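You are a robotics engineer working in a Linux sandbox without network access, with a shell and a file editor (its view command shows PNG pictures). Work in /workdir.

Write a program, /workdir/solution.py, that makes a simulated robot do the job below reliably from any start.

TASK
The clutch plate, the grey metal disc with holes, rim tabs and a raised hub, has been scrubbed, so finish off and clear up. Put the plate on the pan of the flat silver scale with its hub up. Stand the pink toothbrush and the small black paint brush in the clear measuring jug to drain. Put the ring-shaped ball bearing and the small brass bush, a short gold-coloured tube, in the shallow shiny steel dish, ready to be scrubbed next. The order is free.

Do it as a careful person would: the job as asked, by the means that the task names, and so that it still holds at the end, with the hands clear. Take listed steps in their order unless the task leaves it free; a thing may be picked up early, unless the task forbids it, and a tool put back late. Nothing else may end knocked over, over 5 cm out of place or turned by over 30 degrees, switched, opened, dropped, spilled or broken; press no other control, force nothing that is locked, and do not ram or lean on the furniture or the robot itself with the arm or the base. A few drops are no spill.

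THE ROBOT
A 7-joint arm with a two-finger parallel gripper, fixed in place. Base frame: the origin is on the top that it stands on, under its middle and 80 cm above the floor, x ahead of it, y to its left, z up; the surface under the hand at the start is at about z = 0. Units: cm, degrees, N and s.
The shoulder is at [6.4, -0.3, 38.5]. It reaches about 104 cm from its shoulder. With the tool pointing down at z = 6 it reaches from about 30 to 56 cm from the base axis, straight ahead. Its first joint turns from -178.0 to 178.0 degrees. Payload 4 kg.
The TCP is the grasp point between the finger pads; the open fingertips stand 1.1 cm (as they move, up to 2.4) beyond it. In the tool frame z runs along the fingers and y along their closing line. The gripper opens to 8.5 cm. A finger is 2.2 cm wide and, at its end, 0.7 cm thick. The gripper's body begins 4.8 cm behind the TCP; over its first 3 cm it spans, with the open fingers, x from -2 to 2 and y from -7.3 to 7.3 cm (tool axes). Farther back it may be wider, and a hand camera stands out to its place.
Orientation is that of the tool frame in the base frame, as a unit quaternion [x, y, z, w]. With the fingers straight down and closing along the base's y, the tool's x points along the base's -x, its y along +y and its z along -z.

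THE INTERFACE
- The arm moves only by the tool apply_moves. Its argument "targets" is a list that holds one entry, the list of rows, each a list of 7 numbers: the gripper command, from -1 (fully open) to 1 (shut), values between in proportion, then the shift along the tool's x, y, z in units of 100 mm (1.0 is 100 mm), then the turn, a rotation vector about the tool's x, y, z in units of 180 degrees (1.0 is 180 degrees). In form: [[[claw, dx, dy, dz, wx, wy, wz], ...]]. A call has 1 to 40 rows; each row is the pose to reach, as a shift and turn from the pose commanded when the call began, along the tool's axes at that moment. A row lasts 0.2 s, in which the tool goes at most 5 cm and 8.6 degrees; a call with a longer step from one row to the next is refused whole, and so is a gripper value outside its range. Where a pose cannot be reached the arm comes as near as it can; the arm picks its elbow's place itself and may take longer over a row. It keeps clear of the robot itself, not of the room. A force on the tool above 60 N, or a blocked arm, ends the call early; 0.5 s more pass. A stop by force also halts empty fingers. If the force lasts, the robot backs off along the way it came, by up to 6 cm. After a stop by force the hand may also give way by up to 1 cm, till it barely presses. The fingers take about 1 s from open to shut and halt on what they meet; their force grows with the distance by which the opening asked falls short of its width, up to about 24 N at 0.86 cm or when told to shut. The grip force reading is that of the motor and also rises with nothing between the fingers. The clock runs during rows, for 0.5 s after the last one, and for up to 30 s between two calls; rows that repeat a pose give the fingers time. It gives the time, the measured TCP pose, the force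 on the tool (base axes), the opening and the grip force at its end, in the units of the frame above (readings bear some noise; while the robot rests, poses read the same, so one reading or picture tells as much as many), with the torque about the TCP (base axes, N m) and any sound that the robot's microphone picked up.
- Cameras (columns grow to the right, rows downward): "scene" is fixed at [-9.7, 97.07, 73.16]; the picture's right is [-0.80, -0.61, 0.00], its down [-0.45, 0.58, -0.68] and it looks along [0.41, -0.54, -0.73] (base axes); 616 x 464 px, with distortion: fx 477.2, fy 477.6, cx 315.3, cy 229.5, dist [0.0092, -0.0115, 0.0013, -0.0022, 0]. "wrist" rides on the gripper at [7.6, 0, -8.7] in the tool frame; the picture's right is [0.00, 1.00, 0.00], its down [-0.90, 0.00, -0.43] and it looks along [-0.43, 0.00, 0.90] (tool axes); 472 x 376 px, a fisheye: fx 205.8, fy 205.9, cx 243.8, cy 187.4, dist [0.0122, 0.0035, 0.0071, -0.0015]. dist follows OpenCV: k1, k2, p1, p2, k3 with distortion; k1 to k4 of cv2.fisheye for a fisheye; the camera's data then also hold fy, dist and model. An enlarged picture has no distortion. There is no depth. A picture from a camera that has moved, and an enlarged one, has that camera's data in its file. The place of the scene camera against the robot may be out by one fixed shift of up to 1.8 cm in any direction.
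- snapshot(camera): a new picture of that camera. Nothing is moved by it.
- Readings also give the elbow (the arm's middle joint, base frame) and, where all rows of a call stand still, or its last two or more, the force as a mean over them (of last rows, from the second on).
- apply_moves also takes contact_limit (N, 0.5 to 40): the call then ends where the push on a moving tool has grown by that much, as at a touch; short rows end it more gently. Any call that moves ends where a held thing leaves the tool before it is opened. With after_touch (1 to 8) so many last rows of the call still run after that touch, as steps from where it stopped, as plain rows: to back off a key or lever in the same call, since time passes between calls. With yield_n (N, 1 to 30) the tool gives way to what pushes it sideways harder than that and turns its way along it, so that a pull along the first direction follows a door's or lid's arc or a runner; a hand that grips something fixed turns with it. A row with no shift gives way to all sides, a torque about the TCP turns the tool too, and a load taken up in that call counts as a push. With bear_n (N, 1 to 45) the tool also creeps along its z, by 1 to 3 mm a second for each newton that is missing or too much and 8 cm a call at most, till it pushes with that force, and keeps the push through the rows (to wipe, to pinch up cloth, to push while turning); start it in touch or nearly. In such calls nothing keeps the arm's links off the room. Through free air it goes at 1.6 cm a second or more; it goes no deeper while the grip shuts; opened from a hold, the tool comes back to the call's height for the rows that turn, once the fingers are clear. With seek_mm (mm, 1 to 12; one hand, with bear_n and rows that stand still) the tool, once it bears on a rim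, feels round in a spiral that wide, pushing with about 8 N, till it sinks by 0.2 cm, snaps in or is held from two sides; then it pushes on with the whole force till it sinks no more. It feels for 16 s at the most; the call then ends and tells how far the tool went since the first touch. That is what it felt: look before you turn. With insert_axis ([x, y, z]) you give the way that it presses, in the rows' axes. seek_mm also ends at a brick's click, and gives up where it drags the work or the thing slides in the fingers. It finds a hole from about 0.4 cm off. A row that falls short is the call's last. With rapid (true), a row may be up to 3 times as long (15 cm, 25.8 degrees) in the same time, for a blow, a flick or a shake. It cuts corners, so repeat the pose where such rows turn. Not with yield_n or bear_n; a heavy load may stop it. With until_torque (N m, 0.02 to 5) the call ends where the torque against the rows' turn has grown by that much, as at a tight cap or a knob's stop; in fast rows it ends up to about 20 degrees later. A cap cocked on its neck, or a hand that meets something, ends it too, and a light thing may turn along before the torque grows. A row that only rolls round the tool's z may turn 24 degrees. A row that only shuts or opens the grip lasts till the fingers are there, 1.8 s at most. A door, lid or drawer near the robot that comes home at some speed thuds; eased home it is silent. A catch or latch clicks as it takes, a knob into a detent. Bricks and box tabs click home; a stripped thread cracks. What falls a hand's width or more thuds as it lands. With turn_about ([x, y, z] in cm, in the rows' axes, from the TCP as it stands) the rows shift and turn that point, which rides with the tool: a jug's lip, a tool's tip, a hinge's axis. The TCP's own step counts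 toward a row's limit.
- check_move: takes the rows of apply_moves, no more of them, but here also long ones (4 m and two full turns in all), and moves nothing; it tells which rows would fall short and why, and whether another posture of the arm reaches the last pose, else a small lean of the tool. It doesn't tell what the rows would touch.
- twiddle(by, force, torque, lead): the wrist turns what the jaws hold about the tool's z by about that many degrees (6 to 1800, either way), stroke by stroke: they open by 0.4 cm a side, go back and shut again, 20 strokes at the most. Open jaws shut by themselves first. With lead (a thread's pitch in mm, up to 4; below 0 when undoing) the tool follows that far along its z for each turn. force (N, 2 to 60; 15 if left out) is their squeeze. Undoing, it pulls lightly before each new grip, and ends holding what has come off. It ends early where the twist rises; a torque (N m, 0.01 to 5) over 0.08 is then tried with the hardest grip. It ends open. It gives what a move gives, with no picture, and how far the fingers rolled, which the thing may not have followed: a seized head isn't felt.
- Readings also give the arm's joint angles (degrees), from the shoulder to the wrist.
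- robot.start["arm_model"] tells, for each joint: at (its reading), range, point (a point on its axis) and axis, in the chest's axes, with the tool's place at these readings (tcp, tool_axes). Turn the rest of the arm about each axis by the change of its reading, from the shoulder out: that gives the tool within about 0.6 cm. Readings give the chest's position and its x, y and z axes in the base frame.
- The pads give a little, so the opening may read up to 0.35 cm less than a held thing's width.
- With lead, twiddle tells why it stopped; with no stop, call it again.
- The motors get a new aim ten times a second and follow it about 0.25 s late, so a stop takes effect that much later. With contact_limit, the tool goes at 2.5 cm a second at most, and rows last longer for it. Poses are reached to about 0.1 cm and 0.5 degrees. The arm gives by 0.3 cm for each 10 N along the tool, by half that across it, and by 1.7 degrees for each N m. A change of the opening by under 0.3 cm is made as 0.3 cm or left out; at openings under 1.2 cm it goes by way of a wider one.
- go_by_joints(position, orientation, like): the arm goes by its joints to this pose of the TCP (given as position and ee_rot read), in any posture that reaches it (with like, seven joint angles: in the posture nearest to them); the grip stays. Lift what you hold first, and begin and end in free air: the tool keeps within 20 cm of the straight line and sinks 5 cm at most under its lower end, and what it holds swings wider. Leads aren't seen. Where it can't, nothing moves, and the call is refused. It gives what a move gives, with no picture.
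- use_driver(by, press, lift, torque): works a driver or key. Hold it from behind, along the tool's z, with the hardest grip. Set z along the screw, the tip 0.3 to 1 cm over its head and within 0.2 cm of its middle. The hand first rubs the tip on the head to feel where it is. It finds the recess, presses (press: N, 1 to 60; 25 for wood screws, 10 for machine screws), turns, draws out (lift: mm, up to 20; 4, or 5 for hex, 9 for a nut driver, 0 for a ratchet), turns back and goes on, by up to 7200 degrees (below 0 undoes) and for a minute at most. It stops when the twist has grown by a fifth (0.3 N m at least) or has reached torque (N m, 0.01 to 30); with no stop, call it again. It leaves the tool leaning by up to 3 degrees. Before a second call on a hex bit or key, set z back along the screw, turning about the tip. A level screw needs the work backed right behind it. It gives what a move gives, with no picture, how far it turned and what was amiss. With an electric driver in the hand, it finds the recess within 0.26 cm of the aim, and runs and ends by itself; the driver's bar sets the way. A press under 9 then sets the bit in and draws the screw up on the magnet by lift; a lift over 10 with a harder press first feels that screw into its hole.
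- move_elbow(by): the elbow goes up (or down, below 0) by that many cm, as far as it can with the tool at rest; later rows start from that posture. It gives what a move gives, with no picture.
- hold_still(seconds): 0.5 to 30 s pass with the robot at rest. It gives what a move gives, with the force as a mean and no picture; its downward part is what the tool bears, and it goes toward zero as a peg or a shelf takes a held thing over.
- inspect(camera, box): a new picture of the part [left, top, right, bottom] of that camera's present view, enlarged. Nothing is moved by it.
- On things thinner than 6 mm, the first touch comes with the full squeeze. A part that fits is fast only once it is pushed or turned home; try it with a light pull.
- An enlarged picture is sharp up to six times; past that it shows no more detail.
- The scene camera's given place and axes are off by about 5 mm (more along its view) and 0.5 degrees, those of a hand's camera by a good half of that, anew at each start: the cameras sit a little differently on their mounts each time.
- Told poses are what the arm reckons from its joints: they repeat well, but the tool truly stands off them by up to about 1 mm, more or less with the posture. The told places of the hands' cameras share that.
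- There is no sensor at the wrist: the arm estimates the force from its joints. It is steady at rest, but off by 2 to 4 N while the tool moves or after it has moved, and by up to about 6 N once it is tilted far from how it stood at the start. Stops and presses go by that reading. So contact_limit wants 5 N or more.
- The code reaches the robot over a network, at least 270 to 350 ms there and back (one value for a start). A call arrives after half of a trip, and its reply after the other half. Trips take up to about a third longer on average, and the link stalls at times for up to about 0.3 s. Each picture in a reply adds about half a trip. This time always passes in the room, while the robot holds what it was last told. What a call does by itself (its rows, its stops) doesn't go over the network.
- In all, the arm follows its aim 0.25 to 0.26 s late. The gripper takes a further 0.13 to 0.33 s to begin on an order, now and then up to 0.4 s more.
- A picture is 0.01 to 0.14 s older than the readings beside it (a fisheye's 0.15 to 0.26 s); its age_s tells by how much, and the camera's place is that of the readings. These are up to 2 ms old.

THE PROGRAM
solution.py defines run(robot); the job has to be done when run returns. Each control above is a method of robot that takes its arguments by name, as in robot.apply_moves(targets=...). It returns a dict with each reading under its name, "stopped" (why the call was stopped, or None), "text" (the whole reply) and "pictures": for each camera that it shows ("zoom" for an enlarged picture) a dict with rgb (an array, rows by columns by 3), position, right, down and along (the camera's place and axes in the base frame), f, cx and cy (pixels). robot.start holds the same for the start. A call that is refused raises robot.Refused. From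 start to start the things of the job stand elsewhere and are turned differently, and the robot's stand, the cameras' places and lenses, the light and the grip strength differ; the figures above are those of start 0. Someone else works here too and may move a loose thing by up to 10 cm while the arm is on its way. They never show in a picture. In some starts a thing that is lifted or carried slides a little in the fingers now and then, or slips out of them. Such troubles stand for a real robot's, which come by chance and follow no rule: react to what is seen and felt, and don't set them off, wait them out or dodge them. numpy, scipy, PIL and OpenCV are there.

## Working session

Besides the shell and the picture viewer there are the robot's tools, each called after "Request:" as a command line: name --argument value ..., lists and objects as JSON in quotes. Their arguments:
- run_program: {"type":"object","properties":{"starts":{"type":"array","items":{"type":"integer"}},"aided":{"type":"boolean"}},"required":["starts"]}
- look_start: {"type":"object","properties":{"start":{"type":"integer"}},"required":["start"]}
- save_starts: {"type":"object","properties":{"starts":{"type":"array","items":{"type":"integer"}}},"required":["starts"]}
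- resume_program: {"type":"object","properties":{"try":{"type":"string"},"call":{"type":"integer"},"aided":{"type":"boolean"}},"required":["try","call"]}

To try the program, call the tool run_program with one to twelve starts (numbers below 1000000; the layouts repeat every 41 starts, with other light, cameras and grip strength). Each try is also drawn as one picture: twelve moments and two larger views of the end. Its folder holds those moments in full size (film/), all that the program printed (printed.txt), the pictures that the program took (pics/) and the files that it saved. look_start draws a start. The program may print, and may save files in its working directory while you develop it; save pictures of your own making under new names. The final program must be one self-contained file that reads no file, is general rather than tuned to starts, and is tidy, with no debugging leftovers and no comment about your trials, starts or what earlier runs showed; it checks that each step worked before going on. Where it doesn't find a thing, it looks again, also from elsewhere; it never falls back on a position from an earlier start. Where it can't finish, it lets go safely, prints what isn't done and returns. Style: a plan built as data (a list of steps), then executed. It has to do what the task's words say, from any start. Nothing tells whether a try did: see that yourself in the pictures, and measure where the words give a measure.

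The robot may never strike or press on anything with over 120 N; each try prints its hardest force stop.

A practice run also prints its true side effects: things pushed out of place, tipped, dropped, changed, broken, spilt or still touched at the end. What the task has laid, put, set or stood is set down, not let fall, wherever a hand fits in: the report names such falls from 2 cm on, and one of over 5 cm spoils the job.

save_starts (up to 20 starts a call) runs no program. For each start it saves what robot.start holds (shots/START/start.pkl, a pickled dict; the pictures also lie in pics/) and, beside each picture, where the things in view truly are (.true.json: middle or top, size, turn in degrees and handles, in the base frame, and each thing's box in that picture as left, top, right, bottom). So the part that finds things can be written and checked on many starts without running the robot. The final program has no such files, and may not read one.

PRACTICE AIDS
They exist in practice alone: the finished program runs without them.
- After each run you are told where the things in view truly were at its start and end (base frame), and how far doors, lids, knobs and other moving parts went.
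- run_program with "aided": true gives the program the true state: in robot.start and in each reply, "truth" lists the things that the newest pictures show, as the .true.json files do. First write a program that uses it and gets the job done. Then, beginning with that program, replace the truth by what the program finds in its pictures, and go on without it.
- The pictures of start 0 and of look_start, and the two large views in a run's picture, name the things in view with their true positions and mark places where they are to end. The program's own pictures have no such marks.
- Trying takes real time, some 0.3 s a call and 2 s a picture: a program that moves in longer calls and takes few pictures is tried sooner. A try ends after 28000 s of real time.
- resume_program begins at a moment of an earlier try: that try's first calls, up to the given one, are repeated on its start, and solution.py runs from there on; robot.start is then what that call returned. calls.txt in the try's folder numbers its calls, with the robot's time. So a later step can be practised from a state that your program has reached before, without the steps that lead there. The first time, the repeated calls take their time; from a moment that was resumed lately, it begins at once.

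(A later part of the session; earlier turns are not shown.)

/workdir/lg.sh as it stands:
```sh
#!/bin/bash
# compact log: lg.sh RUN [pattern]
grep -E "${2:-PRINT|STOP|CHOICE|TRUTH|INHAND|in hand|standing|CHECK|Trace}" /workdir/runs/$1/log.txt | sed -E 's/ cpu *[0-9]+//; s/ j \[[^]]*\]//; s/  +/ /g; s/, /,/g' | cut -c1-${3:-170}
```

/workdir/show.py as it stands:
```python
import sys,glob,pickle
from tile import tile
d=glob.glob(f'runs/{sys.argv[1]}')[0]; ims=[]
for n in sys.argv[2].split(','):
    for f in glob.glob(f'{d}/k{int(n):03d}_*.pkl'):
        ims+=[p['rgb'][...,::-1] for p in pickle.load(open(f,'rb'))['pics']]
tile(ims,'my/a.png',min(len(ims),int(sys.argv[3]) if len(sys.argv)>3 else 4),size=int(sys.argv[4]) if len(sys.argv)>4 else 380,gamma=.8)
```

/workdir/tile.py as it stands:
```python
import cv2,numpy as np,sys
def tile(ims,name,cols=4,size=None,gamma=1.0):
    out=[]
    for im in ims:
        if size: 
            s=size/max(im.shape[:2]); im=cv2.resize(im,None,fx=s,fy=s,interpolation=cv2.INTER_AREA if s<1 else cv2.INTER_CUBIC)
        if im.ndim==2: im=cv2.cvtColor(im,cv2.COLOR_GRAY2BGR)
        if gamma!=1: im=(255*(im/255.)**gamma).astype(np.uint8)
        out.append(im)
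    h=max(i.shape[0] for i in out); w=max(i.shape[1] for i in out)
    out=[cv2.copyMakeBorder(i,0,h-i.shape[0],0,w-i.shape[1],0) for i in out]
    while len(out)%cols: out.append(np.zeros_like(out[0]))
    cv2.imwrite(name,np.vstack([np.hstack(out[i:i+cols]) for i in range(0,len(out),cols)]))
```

Request:
run_program --starts '[46,52,8,39]' --aided true

```text
start 46: the program ran to its end; ended at 581 s after 326 calls; force stops 0; side effects: none; picture: runs/015_start46/film.png
truly, at the start (base frame, cm): clutch plate middle [19.2, -68.4, 1.7], turned -154.0 degrees; parts scale pan top [24.9, -88.2, 1.8], turned 135.0 degrees; toothbrush middle [-1.5, -60.8, 0.7], turned -10.0 degrees; measuring jug middle [0.8, -36.9, 7.3], turned -47.0 degrees; oil brush middle [1.9, -81.0, 0.7], turned -129.0 degrees; ball bearing middle [29.6, -61.2, 0.8], turned 64.0 degrees; bolt dish middle [47.6, -77.1, 2.1], turned -51.0 degrees; brass bush middle [14.1, -45.6, 1.1], turned -100.0 degrees
truly, at the end (base frame, cm): clutch plate middle [25.2, -88.3, 3.5], turned -155.0 degrees; parts scale pan top [24.9, -88.2, 1.8], turned 135.0 degrees; toothbrush middle [0.6, -35.1, 9.3], turned 26.0 degrees; measuring jug middle [0.8, -36.9, 7.3], turned -47.0 degrees; oil brush middle [1.6, -34.4, 8.6], turned -150.0 degrees; ball bearing middle [47.5, -76.6, 2.2], turned 80.0 degrees; bolt dish middle [47.6, -77.1, 2.1], turned -51.0 degrees; brass bush middle [49.5, -80.5, 2.5], turned -40.0 degrees
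truly, parts that move: parts scale tare button slides from 0 (shut) to 2 (open) mm: -0 at the start, -0 to -0 on the way, -0 at the end
Setback: the arm stopped short (stopped in row 6: the held thing left the tool; the commanded pose is now the measured one).
Done: put the brass bush in the steel dish
Done: put the ball bearing in the steel dish
Done: put the clutch plate on the scale's pan, hub up
Done: stand the paint brush in the jug
Done: stand the toothbrush in the jug

start 52: the program ran to its end; ended at 556 s after 296 calls; force stops 0; side effects: none; picture: runs/015_start52/film.png
truly, at the start (base frame, cm): clutch plate middle [53.7, 15.1, 1.7], turned -61.0 degrees; parts scale pan top [88.2, 24.9, 1.8], turned -135.0 degrees; toothbrush middle [60.8, -1.5, 0.7], turned 80.0 degrees; measuring jug middle [32.7, -2.2, 7.3], turned -142.0 degrees; oil brush middle [88.0, -6.9, 0.7], turned 51.0 degrees; ball bearing middle [57.8, 31.8, 0.8], turned 38.0 degrees; bolt dish middle [74.0, 48.2, 2.1], turned 108.0 degrees; brass bush middle [59.8, 24.5, 1.1], turned -38.0 degrees; fan cowl middle [38.2, -24.0, 2.3], turned -105.0 degrees
truly, at the end (base frame, cm): clutch plate middle [88.2, 24.7, 3.5], turned -62.0 degrees; parts scale pan top [88.2, 24.9, 1.8], turned -135.0 degrees; toothbrush middle [33.1, -0.9, 8.4], turned -178.0 degrees; measuring jug middle [32.7, -2.2, 7.3], turned -142.0 degrees; oil brush middle [31.6, -3.0, 8.8], turned 31.0 degrees; ball bearing middle [72.4, 47.0, 2.2], turned 38.0 degrees; bolt dish middle [74.0, 48.2, 2.1], turned 108.0 degrees; brass bush middle [77.1, 50.0, 2.5], turned -83.0 degrees
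truly, parts that move: parts scale tare button slides from 0 (shut) to 2 (open) mm: -0 at the start, -0 to -0 on the way, -0 at the end
Setback: the fingers missed the paint brush.
Done: put the brass bush in the steel dish
Done: put the ball bearing in the steel dish
Done: put the clutch plate on the scale's pan, hub up
Done: stand the paint brush in the jug
Done: stand the toothbrush in the jug

start 8: the program ran to its end; ended at 1076 s after 587 calls; force stops 0; side effects: bolt dish was pushed out of place; picture: runs/015_start8/film.png
truly, at the start (base frame, cm): clutch plate middle [45.9, 40.2, 1.7], turned -20.0 degrees; parts scale pan top [44.8, 60.0, 1.8], turned -90.0 degrees; toothbrush middle [44.1, 21.9, 0.7], turned 125.0 degrees; measuring jug middle [29.0, 6.5, 7.3], turned -90.0 degrees; oil brush middle [62.6, 32.7, 0.7], turned 98.0 degrees; ball bearing middle [27.4, 46.2, 0.8], turned -54.0 degrees; bolt dish middle [21.2, 67.1, 2.1], turned -78.0 degrees; brass bush middle [16.4, 41.9, 1.1], turned -24.0 degrees; fan cowl middle [43.9, -10.0, 2.3], turned -60.0 degrees; 14 mm T wrench middle [82.7, 2.1, 21.1], turned -90.0 degrees
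truly, at the end (base frame, cm): clutch plate middle [44.2, 59.7, 3.5], turned -4.0 degrees; parts scale pan top [44.8, 60.0, 1.8], turned -90.0 degrees; toothbrush middle [29.1, 12.5, 9.7], turned 95.0 degrees; measuring jug middle [29.0, 6.5, 7.3], turned -90.0 degrees; oil brush middle [29.1, 5.3, 8.7], turned 89.0 degrees; ball bearing middle [19.1, 70.9, 2.2], turned -39.0 degrees; bolt dish middle [19.3, 71.2, 2.1], turned -35.0 degrees; brass bush middle [15.3, 64.4, 0.8], turned 127.0 degrees
truly, parts that move: parts scale tare button slides from 0 (shut) to 2 (open) mm: -0 at the start, -0 to -0 on the way, -0 at the end
Setback: the arm stopped short (stopped in row 9: the held thing left the tool; the commanded pose is now the measured one).
Setback: the fingers missed the bush.
Setback: the fingers missed the bush.
Setback: the fingers missed the bush.
Setback: the fingers met something above the bush.
Setback: the fingers met something above the bush.
Setback: the fingers met something above the bush.
Setback: the arm stopped short (stopped in row 6: the held thing left the tool; the commanded pose is now the measured one).
Setback: the fingers met something above the bush.
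Setback: the fingers met something above the bush.
Setback: the fingers met something above the bush.
Setback: the fingers met something above the bush.
Setback: the fingers met something above the bush.
Setback: the fingers met something above the bush.
Setback: the fingers met something above the bush.
NOT DONE: put the brass bush in the steel dish
Done: put the ball bearing in the steel dish
Done: put the clutch plate on the scale's pan, hub up
Done: stand the paint brush in the jug
Done: stand the toothbrush in the jug

start 39: the program ran to its end; ended at 563 s after 291 calls; force stops 0; side effects: none; picture: runs/015_start39/film.png
truly, at the start (base frame, cm): clutch plate middle [66.8, 16.2, 1.7], turned -41.0 degrees; parts scale pan top [88.2, 24.9, 1.8], turned -135.0 degrees; toothbrush middle [60.8, -1.5, 0.7], turned 80.0 degrees; measuring jug middle [39.3, -1.7, 7.3], turned -135.0 degrees; oil brush middle [74.0, -10.5, 0.7], turned -103.0 degrees; ball bearing middle [64.3, 31.0, 0.8], turned -179.0 degrees; bolt dish middle [74.2, 47.5, 2.1], turned -121.0 degrees; brass bush middle [37.0, 9.5, 1.1], turned 96.0 degrees
truly, at the end (base frame, cm): clutch plate middle [88.3, 24.7, 3.5], turned -40.0 degrees; parts scale pan top [88.2, 24.9, 1.8], turned -135.0 degrees; toothbrush middle [41.0, 0.5, 8.5], turned 123.0 degrees; measuring jug middle [39.3, -1.7, 7.3], turned -135.0 degrees; oil brush middle [38.0, 0.9, 8.7], turned -29.0 degrees; ball bearing middle [72.8, 46.5, 2.2], turned 180.0 degrees; bolt dish middle [74.2, 47.5, 2.1], turned -121.0 degrees; brass bush middle [77.5, 49.5, 2.5], turned -174.0 degrees
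truly, parts that move: parts scale tare button slides from 0 (shut) to 2 (open) mm: -0 at the start, -0 to -0 on the way, -0 at the end
Done: put the brass bush in the steel dish
Done: put the ball bearing in the steel dish
Done: put the clutch plate on the scale's pan, hub up
Done: stand the paint brush in the jug
Done: stand the toothbrush in the jug
```

```bash
cd /workdir; ./lg.sh 015_start8 "CHOICE|STOP|PRINT|TRUTH|INHAND|match.*(bush|dish)|gap [0-2]\.|sound" 150 | sed -n 1,48p; echo; ./lg.sh 015_start52 "CHOICE|STOP|PRINT|TRUTH|match.*paint|gap [0-2]\.[0-9]* .*Fz [-.0-9]* *$" 150 | sed -n 6,20p;  echo; ./lg.sh 015_start46 "CHOICE|STOP|PRINT|TRUTH" 150
```

```text
[ 66 90s] match 1 r 12 bush 0.98 at [16.5,42.0,0.0] yaw 0 | err [0.08,0.08] yaw 24 z 1.1 tilt 0
[ 82 168s] CHOICE bush final cost 0.00 tilt 0 at [0.0,0.0,2.5] width 1.6
[ 85 179s] match 5 r 1.5 bush 0.98 at [16.5,42.1,0.0] yaw 0 | err [0.08,0.23] yaw 24 z 1.1 tilt 0
[ 90 191s] move 4 [16.5,42.1,2.6] gap 1.55 26N Fz -0.4 
[ 91 193s] move 4 [16.5,42.1,5.0] gap 1.55 26N Fz -0.7 INHAND [-0.18,0.12,0.01] tilt 0/0
[ 93 196s] move 11 [20.6,63.3,8.1] gap 0.0 18N Fz -0.3 INHAND [-7.53,-0.56,-5.88] tilt 90/0 STOP stopped in row 9: the held thing left the tool; the c
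[ 93 196s] PRINT Setback: the arm stopped short (stopped in row 9: the held thing left the tool; the commanded pose is now the measured one).
[ 95 200s] move 4 [20.6,63.4,8.1] gap 1.3 0N Fz 0.3 INHAND [-7.57,-0.52,-5.82] tilt 90/0
[ 96 202s] move 5 [20.6,63.3,13.0] gap 1.3 0N Fz -0.4 
[100 208s] match 6 r 12 dish 0.97 at [21.3,67.2,0.0] yaw 0 | err [0.1,0.11] yaw 78 z 2.1 tilt 0
[101 208s] match 7 r 1 lying bush 0.25 at [15.3,63.7,0.0] yaw 116 | err [-3.95,7.81] yaw 126 z 0.8 tilt 90
[101 208s] match 8 r 6 lying bush 0.25 at [15.3,63.7,0.0] yaw 116 | err [-3.95,7.81] yaw 126 z 0.8 tilt 90
[104 212s] match 9 r 1 lying bush 0.89 at [19.2,56.0,0.0] yaw -102 | err [0.04,0.05] yaw -92 z 0.8 tilt 90
[104 212s] match 10 r 12 lying bush 0.89 at [19.2,56.0,0.0] yaw -102 | err [0.04,0.05] yaw -92 z 0.8 tilt 90
[107 216s] match 11 r 12 dish 0.97 at [21.3,67.2,0.0] yaw 0 | err [0.08,0.11] yaw 78 z 2.1 tilt 0
[108 216s] match 12 r 1 lying bush 0.21 at [14.8,70.0,0.0] yaw -117 | err [-4.4,14.13] yaw -107 z 0.8 tilt 90
[108 216s] match 13 r 6 lying bush 0.21 at [14.8,70.0,0.0] yaw -117 | err [-4.4,14.13] yaw -107 z 0.8 tilt 90
[108 216s] CHOICE bush final cost 0.02 tilt 0 at [0.0,0.0,2.5] width 1.6
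[111 223s] match 14 r 1.5 lying bush 0.92 at [19.2,55.9,0.0] yaw -101 | err [0.01,0.03] yaw -91 z 0.8 tilt 90
[112 226s] TRUTH moved brass bush [19.2,55.9,0.8] -> [15.1,60.6,0.8] yaw -10.0 113.0 tilt 90
[116 235s] move 4 [19.2,55.9,2.5] gap 0.0 19N Fz -1.1 
[116 235s] PRINT Setback: the fingers missed the bush.
[118 239s] move 4 [19.2,55.9,2.5] gap 1.3 0N Fz -1.0 
[119 242s] move 8 [19.2,55.9,13.0] gap 1.3 0N Fz 0.3 
[123 248s] match 15 r 12 dish 0.97 at [21.3,67.2,0.0] yaw 0 | err [0.1,0.08] yaw 78 z 2.1 tilt 0
[124 248s] match 16 r 1 lying bush 0.76 at [14.9,60.6,0.0] yaw -164 | err [-0.22,0.01] yaw 83 z 0.8 tilt 90
[124 248s] match 17 r 6 lying bush 0.76 at [14.9,60.6,0.0] yaw -164 | err [-0.22,0.01] yaw 83 z 0.8 tilt 90
[127 252s] match 18 r 12 lying bush 0.91 at [15.2,60.6,0.0] yaw -157 | err [0.06,-0.02] yaw 90 z 0.8 tilt 90
[130 256s] match 19 r 12 dish 0.96 at [21.3,67.2,0.0] yaw 0 | err [0.08,0.08] yaw 78 z 2.1 tilt 0
[131 256s] match 20 r 1 lying bush 0.73 at [14.9,60.7,0.0] yaw -158 | err [-0.17,0.08] yaw 89 z 0.8 tilt 90
[131 256s] match 21 r 6 lying bush 0.73 at [14.9,60.7,0.0] yaw -158 | err [-0.17,0.08] yaw 89 z 0.8 tilt 90
[131 256s] CHOICE bush final cost 4.32 tilt 26 at [0.9,0.0,2.8] width 1.6
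[134 264s] match 22 r 1.5 lying bush 0.93 at [15.3,60.7,0.0] yaw -159 | err [0.16,0.13] yaw 88 z 0.8 tilt 90
[137 271s] TRUTH moved bolt dish [21.0,67.0,2.5] -> [19.5,67.0,3.8] yaw -77.0 -52.0 tilt 29
[139 281s] move 4 [14.7,60.2,2.7] gap 2.59 14N Fz 6.4 
[139 281s] PRINT Setback: the fingers missed the bush.
[140 282s] TRUTH moved bolt dish [19.2,67.3,3.8] -> [19.3,68.0,3.6] yaw -43.0 -50.0 tilt 23
[140 282s] TRUTH moved brass bush [15.2,60.5,0.8] -> [15.0,61.0,0.8] yaw 113.0 111.0 tilt 90
[141 286s] TRUTH moved bolt dish [19.3,68.0,3.6] -> [20.2,68.9,2.1] yaw -50.0 -50.0 tilt 0
[146 296s] match 23 r 12 dish 0.97 at [20.3,69.0,0.0] yaw 0 | err [0.08,0.08] yaw 50 z 2.1 tilt 0
[147 296s] match 24 r 1 lying bush 0.84 at [15.0,61.2,0.0] yaw -156 | err [-0.05,0.18] yaw 93 z 0.8 tilt 90
[147 296s] match 25 r 6 lying bush 0.84 at [15.0,61.2,0.0] yaw -156 | err [-0.05,0.18] yaw 93 z 0.8 tilt 90
[150 300s] match 26 r 12 lying bush 0.90 at [15.0,61.1,0.0] yaw 19 | err [0.01,0.08] yaw -92 z 0.8 tilt 90
[153 304s] match 27 r 12 dish 0.97 at [20.3,69.0,0.0] yaw 0 | err [0.05,0.13] yaw 50 z 2.1 tilt 0
[154 304s] match 28 r 1 lying bush 0.84 at [14.9,61.2,0.0] yaw 23 | err [-0.07,0.23] yaw -88 z 0.8 tilt 90
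[154 304s] match 29 r 6 lying bush 0.84 at [14.9,61.2,0.0] yaw 23 | err [-0.07,0.23] yaw -88 z 0.8 tilt 90
[154 304s] CHOICE bush final cost 4.86 tilt 33 at [-1.1,0.0,2.8] width 1.6
[157 311s] match 30 r 1.5 lying bush 0.95 at [15.2,61.2,0.0] yaw 18 | err [0.19,0.18] yaw -92 z 0.8 tilt 90

[165 307s] match 17 r 1.5 paint brush 0.70 at [87.7,-7.3,0.0] yaw -128 | err [-0.28,-0.38] yaw 0 z 0.7 tilt 0
[169 317s] TRUTH moved oil brush [88.0,-6.9,0.7] -> [90.2,-7.7,1.5] yaw 51.0 33.0 tilt 7
[170 320s] PRINT Setback: the fingers missed the paint brush.
[171 322s] TRUTH moved oil brush [90.2,-7.7,1.4] -> [90.2,-7.3,1.1] yaw 33.0 31.0 tilt 5
[180 332s] match 18 r 12 paint brush 0.72 at [89.8,-7.8,0.0] yaw -150 | err [-0.38,-0.35] yaw 1 z 0.7 tilt 0
[180 332s] CHOICE paint brush final cost 1.18 tilt 20 at [7.0,0.0,2.8] width 2.3
[186 345s] match 19 r 1.5 paint brush 0.76 at [90.0,-7.7,0.0] yaw -151 | err [-0.2,-0.33] yaw 0 z 0.7 tilt 0
[217 412s] CHOICE toothbrush final cost 0.56 tilt 30 at [8.0,0.0,2.8] width 1.5
[296 556s] PRINT Done: put the brass bush in the steel dish
[296 556s] PRINT Done: put the ball bearing in the steel dish
[296 556s] PRINT Done: put the clutch plate on the scale's pan,hub up
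[296 556s] PRINT Done: stand the paint brush in the jug
[296 556s] PRINT Done: stand the toothbrush in the jug

[ 80 134s] CHOICE bush final cost 2.64 tilt 40 at [0.5,0.9,2.7] width 1.6
[105 180s] CHOICE bearing final cost 1.74 tilt 33 at [-0.2,0.7,2.5] width 5.2
[116 203s] move 12 [38.1,-68.8,8.0] gap 1.93 1N Fz 1.5 INHAND [-5.45,-3.82,-5.49] tilt 0/1 STOP stopped in row 6: the held thing left the tool; the co
[116 203s] PRINT Setback: the arm stopped short (stopped in row 6: the held thing left the tool; the commanded pose is now the measured one).
[127 218s] CHOICE bearing final cost 1.75 tilt 33 at [-0.2,0.7,2.5] width 5.2
[152 260s] CHOICE plate final cost 1.74 tilt 33 at [-0.2,0.7,3.5] width 3.1
[189 309s] CHOICE plate final cost 2.56 tilt 40 at [-0.2,0.9,3.5] width 3.1
[216 351s] CHOICE paint brush final cost 0.08 tilt 30 at [7.4,0.0,2.8] width 2.3
[251 436s] CHOICE toothbrush final cost 0.76 tilt 40 at [8.4,0.0,2.7] width 1.5
[326 580s] PRINT Done: put the brass bush in the steel dish
[326 580s] PRINT Done: put the ball bearing in the steel dish
[326 580s] PRINT Done: put the clutch plate on the scale's pan,hub up
[326 580s] PRINT Done: stand the paint brush in the jug
[326 580s] PRINT Done: stand the toothbrush in the jug
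```

```bash
cd /workdir && sed -E 's/ cpu *[0-9]+//; s/  +/ /g; s/, /,/g' runs/015_start8/log.txt | awk -F'[][ ]+' '($2>=109 && $2<=116)||($2>=131 && $2<=141)||($2>=157&&$2<=163)' | grep -E "move|route" | cut -c1-150; sed -E 's/ cpu *[0-9]+//; s/  +/ /g; s/, /,/g' runs/015_start52/log.txt | awk -F'[][ ]+' '($2>=159 && $2<=172)' | cut -c1-150;  sed -E 's/ cpu *[0-9]+//; s/  +/ /g; s/, /,/g' runs/015_start46/log.txt | awk -F'[][ ]+' '($2>=158 && $2<=190)' | cut -c1-150; python3 show.py 015_start8 18,22 3 450
```

```text
[109 216s] route to [77.0,57.0,13.0,0.0,-0.0,1.0] (8,'top',30)
[110 223s] move 10 [19.3,56.0,12.6] gap 8.5 0N Fz 0.0 j [61,57,-31,77,32,54,-21] 
[112 226s] move 4 [19.3,56.0,12.6] gap 4.03 0N Fz 0.0 j [61,57,-31,77,32,54,-21] 
[112 226s] TRUTH moved brass bush [19.2,55.9,0.8] -> [15.1,60.6,0.8] yaw -10.0 113.0 tilt 90
[113 227s] move 4 [19.2,56.0,7.0] gap 4.03 0N Fz 0.5 j [62,62,-28,77,34,49,-22] 
[114 230s] move 7cl [19.2,55.9,4.6] gap 4.03 0N Fz 0.0 j [63,64,-27,77,34,47,-23] 
[115 233s] move 11cl [19.2,55.9,2.5] gap 4.03 0N Fz -1.2 j [63,66,-26,77,35,45,-23] 
[116 235s] move 4 [19.2,55.9,2.5] gap 0.0 19N Fz -1.1 j [63,66,-26,77,35,45,-23] 
[132 256s] route to [82.0,61.0,13.0,-22.0,-13.0,-59.0] (13,'top',30)
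[133 264s] move 15 [14.4,60.2,12.8] gap 8.53 0N Fz -0.5 j [94,53,-1,84,40,41,-101] 
[135 267s] move 4 [14.4,60.2,12.8] gap 4.07 0N Fz -0.5 j [94,53,-1,84,40,41,-101] 
[136 268s] move 4 [14.4,60.4,7.2] gap 4.07 0N Fz -1.0 j [95,59,1,83,43,37,-107] 
[137 271s] move 7cl [14.0,60.7,5.3] gap 4.25 2N Fz 7.1 j [95,61,2,83,44,35,-108] 
[137 271s] TRUTH moved bolt dish [21.0,67.0,2.5] -> [19.5,67.0,3.8] yaw -77.0 -52.0 tilt 29
[138 274s] move 13cl [14.6,60.2,2.6] gap 4.46 1N Fz 2.4 j [95,64,2,82,44,33,-109] 
[139 281s] move 4 [14.7,60.2,2.7] gap 2.59 14N Fz 6.4 j [95,64,3,82,44,33,-109] 
[140 282s] TRUTH moved bolt dish [19.2,67.3,3.8] -> [19.3,68.0,3.6] yaw -43.0 -50.0 tilt 23
[140 282s] TRUTH moved brass bush [15.2,60.5,0.8] -> [15.0,61.0,0.8] yaw 113.0 111.0 tilt 90
[141 286s] move 4 [14.6,60.1,2.8] gap 4.28 0N Fz 2.5 j [96,64,3,82,44,33,-109] 
[141 286s] TRUTH moved bolt dish [19.3,68.0,3.6] -> [20.2,68.9,2.1] yaw -50.0 -50.0 tilt 0
[158 314s] move 4 [14.0,60.6,12.7] gap 4.07 0N Fz -0.4 j [100,56,4,83,45,44,-113] 
[159 316s] move 4 [14.1,60.8,7.2] gap 4.07 0N Fz -1.2 j [100,62,4,82,47,40,-117] 
[160 318s] move 7cl [13.8,61.0,5.2] gap 4.21 1N Fz 5.6 j [101,64,6,81,48,38,-119] 
[160 318s] TRUTH moved bolt dish [20.0,68.8,2.5] -> [18.6,68.2,3.9] yaw -49.0 -32.0 tilt 29
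[161 322s] move 12cl [14.2,60.7,2.6] gap 4.43 1N Fz 4.8 j [102,67,6,80,48,37,-120] 
[161 322s] TRUTH moved bolt dish [18.6,68.2,3.9] -> [19.0,69.9,2.1] yaw -32.0 -28.0 tilt 0
[161 322s] TRUTH moved brass bush [15.0,61.0,0.8] -> [15.5,61.4,0.8] yaw 112.0 132.0 tilt 90
[162 324s] move 4 [14.4,60.6,2.7] gap 2.45 15N Fz 7.0 j [101,67,6,80,48,38,-120] 
[163 326s] TRUTH moved bolt dish [19.0,69.9,2.1] -> [19.2,71.1,2.1] yaw -28.0 -35.0 tilt 0
[163 326s] TRUTH moved brass bush [15.5,61.4,0.8] -> [15.2,64.6,0.8] yaw 132.0 129.0 tilt 90
[161 293s] match 15 r 12 scale 0.96 at [87.0,25.7,0.0] yaw -45 | err [0.03,-0.42] yaw 0 z 1.8 tilt None
[162 293s] match 16 r 2 plate 0.65 at [88.1,24.4,1.8] yaw 0 | err [-0.06,-0.34] yaw 62 z 3.5 tilt 0
[162 293s] CHOICE paint brush STAGING cost 6.10 tilt 26 at [7.1,-0.4,2.8] width 2.3
[163 293s] route to [-9.0,78.0,13.0,14.0,-22.0,31.0] (14,'top',29)
[164 307s] move 16 [82.7,-12.8,12.8] gap 8.53 0N Fz 1.0 j [-18,67,-7,50,-13,43,46] 
[165 307s] match 17 r 1.5 paint brush 0.70 at [87.7,-7.3,0.0] yaw -128 | err [-0.28,-0.38] yaw 0 z 0.7 tilt 0
[166 310s] move 4 [82.7,-12.8,12.8] gap 4.72 0N Fz 1.0 j [-18,67,-7,50,-13,43,46] 
[167 312s] move 4 [82.9,-12.6,7.2] gap 4.72 0N Fz 0.0 j [-18,72,-8,50,-13,38,48] 
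[168 314s] move 7cl [83.0,-12.6,4.8] gap 4.72 0N Fz 2.4 j [-19,75,-9,49,-13,37,49] 
[169 317s] move 11cl [82.9,-12.6,2.8] gap 4.72 0N Fz 2.1 j [-19,77,-9,48,-13,35,49] 
[169 317s] TRUTH moved oil brush [88.0,-6.9,0.7] -> [90.2,-7.7,1.5] yaw 51.0 33.0 tilt 7
[170 320s] move 4 [83.2,-12.7,3.4] gap 0.0 16N Fz 7.6 j [-18,76,-9,48,-13,36,49] 
[170 320s] PRINT Setback: the fingers missed the paint brush.
[171 322s] TRUTH moved oil brush [90.2,-7.7,1.4] -> [90.2,-7.3,1.1] yaw 33.0 31.0 tilt 5
[172 324s] move 4 [83.2,-12.8,3.5] gap 1.28 0N Fz 4.0 j [-18,76,-9,48,-13,36,49] 
[158 272s] move 7cl [19.2,-67.5,5.6] gap 5.53 0N Fz 3.1 j [-82,61,-2,90,25,-4,-19] 
[159 275s] move 11cl [19.2,-67.5,3.6] gap 5.53 0N Fz 3.0 j [-80,63,0,90,24,-7,-19] 
[160 277s] move 4 [19.2,-67.6,3.6] gap 3.08 35N Fz 2.1 j [-80,63,0,90,24,-7,-19] 
[161 279s] move 4 [19.3,-67.5,6.0] gap 3.08 35N Fz -1.0 j [-82,60,-2,90,25,-3,-19] INHAND [0.15,0.0,-0.06] tilt 0/0
[162 279s] route to [-76.0,88.0,7.0,1.0,-33.0,1.0] (8,'top',8)
[163 282s] move 10 [27.3,-85.2,7.4] gap 3.08 35N Fz -1.7 j [-81,83,-21,29,27,37,-7] INHAND [0.08,0.02,-0.03] tilt 0/0
[167 282s] match 17 r 1.5 scale 0.49 at [26.3,-86.8,0.0] yaw 45 | err [0.09,0.09] yaw 180 z 1.8 tilt None
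[168 286s] move 3 [27.3,-84.8,7.4] gap 3.08 35N Fz -1.6 j [-81,82,-21,32,27,35,-9] INHAND [0.17,0.02,-0.04] tilt 0/0
[169 289s] move 11cl [27.3,-84.9,5.4] gap 3.08 35N Fz 4.5 j [-80,84,-20,29,27,36,-8] INHAND [0.1,0.05,-0.04] tilt 0/0
[170 291s] move 4 [27.3,-84.9,5.3] gap 4.45 0N Fz 2.5 j [-80,85,-20,29,27,36,-8] INHAND [0.11,0.08,0.09] tilt 0/0
[171 293s] move 7 [27.3,-84.8,13.3] gap 4.45 0N Fz 0.7 j [-81,77,-20,31,25,41,-8] 
[172 296s] move 4 [27.3,-84.8,13.4] gap 8.53 0N Fz 0.2 j [-81,77,-20,31,25,41,-8] 
[173 296s] route to [-77.0,74.0,29.0,-0.0,-32.0,-0.0] (8,'top',29)
[174 299s] move 10 [23.0,-72.2,28.7] gap 8.53 0N Fz 2.5 j [-87,46,-20,71,26,34,-18] 
[178 299s] match 18 r 12 scale 0.94 at [26.3,-86.9,0.0] yaw -135 | err [0.14,-0.01] yaw -0 z 1.8 tilt None
[179 299s] match 19 r 2 plate 0.62 at [27.8,-85.6,1.8] yaw 0 | err [0.16,0.1] yaw 154 z 3.5 tilt 0
[180 299s] route to [-76.0,74.0,29.0,-0.0,-31.0,-0.0] (3,'top',29)
[181 306s] move 5 [24.2,-71.8,28.7] gap 8.53 0N Fz 0.7 j [-86,47,-21,70,26,36,-17] 
[182 306s] match 20 r 12 plate 0.62 at [27.8,-85.6,1.8] yaw 0 | err [0.17,0.08] yaw 154 z 3.5 tilt 0
[183 306s] route to [-77.0,74.0,29.0,-0.0,-32.0,-0.0] (3,'top',29)
[184 309s] move 5 [22.9,-72.3,28.6] gap 8.53 0N Fz 1.5 j [-87,46,-20,71,26,34,-17] 
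[188 309s] match 21 r 12 scale 0.94 at [26.4,-86.9,0.0] yaw -135 | err [0.19,-0.01] yaw -0 z 1.8 tilt None
[189 309s] match 22 r 2 plate 0.66 at [27.8,-85.6,1.8] yaw 0 | err [0.19,0.09] yaw 154 z 3.5 tilt 0
[189 309s] CHOICE plate final cost 2.56 tilt 40 at [-0.2,0.9,3.5] width 3.1
[190 309s] route to [-76.0,87.0,15.0,1.0,-40.0,1.0] (8,'top',29)
```

View /workdir/my/a.png

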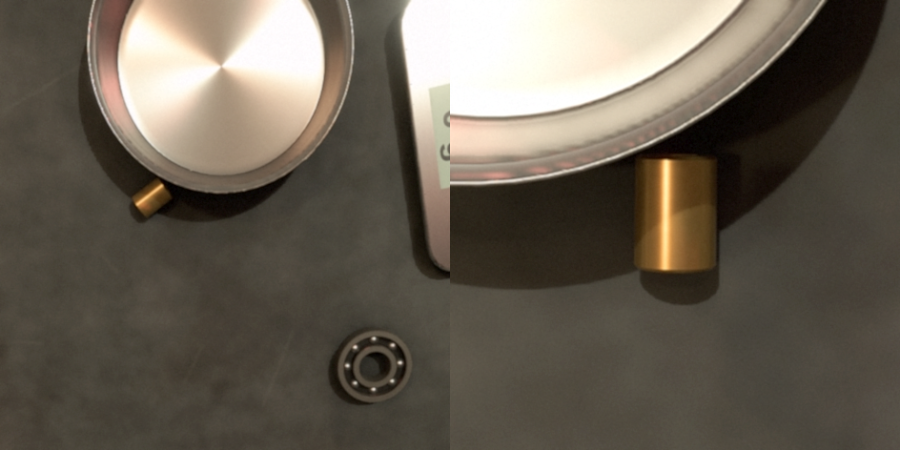

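```bash
cd /workdir && grep -E "^\[.*\]     |match.*scale" runs/015_start46/log.txt | sed -E 's/ cpu *[0-9]+//; s/  +/ /g; s/, /,/g; s/ z .*//' | head -12; grep -hE "^\[.*\]     scale" runs/01[2-5]*/log.txt | sed -E 's/.*scale//; s/  +/ /g; s/, /,/g; s/ z .*//' | cut -c1-5,28- | tr '\n' ';'; echo; grep -c . /tmp/plan_all.txt; grep -E "FAIL|LOOP" /tmp/plan_all.txt; cut -d'|' -f1,5,6 /tmp/plan_all.txt | grep -E "c[2-9]\.|r0\.[0-6]"; grep -h "TRUTH moved" runs/01[2-5]*/log.txt | grep -v "tilt [1-8]" | sed -E 's/ cpu *[0-9]+//; s/  +/ /g; s/, /,/g' | cut -c1-110 | head -20
```

```text
[ 80 134s] dish 0.89 at [47.7,-77.4,0.0] yaw 0 | err [0.11,-0.31] yaw 51
[ 80 134s] bush 0.80 at [14.2,-45.6,0.0] yaw 0 | err [0.13,0.03] yaw 100
[ 80 134s] bearing 0.77 at [29.7,-61.2,0.0] yaw 0 | err [0.11,0.03] yaw -64
[ 80 134s] scale 0.79 at [26.2,-87.2,0.0] yaw 45 | err [0.02,-0.23] yaw 180
[ 80 134s] plate 0.62 at [19.3,-68.5,0.0] yaw 0 | err [0.13,-0.12] yaw 154
[ 80 134s] jug 0.78 at [0.1,-35.8,0.0] yaw -48 | err [0.27,-0.02] yaw -0
[ 80 134s] paint brush 0.78 at [2.1,-80.8,0.0] yaw 51 | err [0.23,0.21] yaw -0
[ 80 134s] toothbrush 0.96 at [-1.4,-60.8,0.0] yaw -10 | err [0.13,0.03] yaw -0
[167 282s] match 17 r 1.5 scale 0.49 at [26.3,-86.8,0.0] yaw 45 | err [0.09,0.09] yaw 180
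[178 299s] match 18 r 12 scale 0.94 at [26.3,-86.9,0.0] yaw -135 | err [0.14,-0.01] yaw -0
[188 309s] match 21 r 12 scale 0.94 at [26.4,-86.9,0.0] yaw -135 | err [0.19,-0.01] yaw -0
[204 334s] match 24 r 1.5 scale 0.62 at [26.4,-86.8,0.0] yaw -135 | err [0.19,0.09] yaw 0
 0.90w 0 | err [-0.32,-0.01] yaw 0; 0.82w -45 | err [-0.08,0.27] yaw -0; 0.91w 0 | err [0.26,0.11] yaw 0; 0.79w -0 | err [0.2,-0.27] yaw -0; 0.79w -45 | err [-0.1,0.29] yaw -0; 0.92w 0 | err [0.23,0.09] yaw 0; 0.76w -45 | err [0.04,-0.54] yaw -0; 0.87w -45 | err [0.43,0.1] yaw -0; 0.82aw -136 | err [-0.5,-0.11] yaw -0; 0.90aw -90 | err [-0.02,0.01] yaw -0; 0.86w -45 | err [0.11,0.09] yaw -0; 0.79aw 45 | err [0.02,-0.23] yaw 180; 0.76w -45 | err [-0.07,-0.35] yaw 0; 0.77w -0 | err [0.2,-0.32] yaw -0;
41
 9 | pa St26 48>114 c2.0 r2.5 h7 t30 -68>-76 c0.2 r2.3 h34 | to t30 -99>-77 c0.5 r1.3 h35 85s
11 | pa St18 30>10 c2.7 r2.5 h5 t30 10>3 c0.0 r2.3 h34 | to t30 -107>-86 c0.6 r1.2 h35 46s
[115 211s] TRUTH moved ball bearing [56.5,16.1,0.8] -> [56.7,15.6,0.8] yaw -143.0 -143.0 tilt 0
[112 226s] TRUTH moved brass bush [19.2,55.9,0.8] -> [15.1,60.6,0.8] yaw -10.0 113.0 tilt 90
[140 282s] TRUTH moved brass bush [15.2,60.5,0.8] -> [15.0,61.0,0.8] yaw 113.0 111.0 tilt 90
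[141 286s] TRUTH moved bolt dish [19.3,68.0,3.6] -> [20.2,68.9,2.1] yaw -50.0 -50.0 tilt 0
[161 322s] TRUTH moved bolt dish [18.6,68.2,3.9] -> [19.0,69.9,2.1] yaw -32.0 -28.0 tilt 0
[161 322s] TRUTH moved brass bush [15.0,61.0,0.8] -> [15.5,61.4,0.8] yaw 112.0 132.0 tilt 90
[163 326s] TRUTH moved bolt dish [19.0,69.9,2.1] -> [19.2,71.1,2.1] yaw -28.0 -35.0 tilt 0
[163 326s] TRUTH moved brass bush [15.5,61.4,0.8] -> [15.2,64.6,0.8] yaw 132.0 129.0 tilt 90
```

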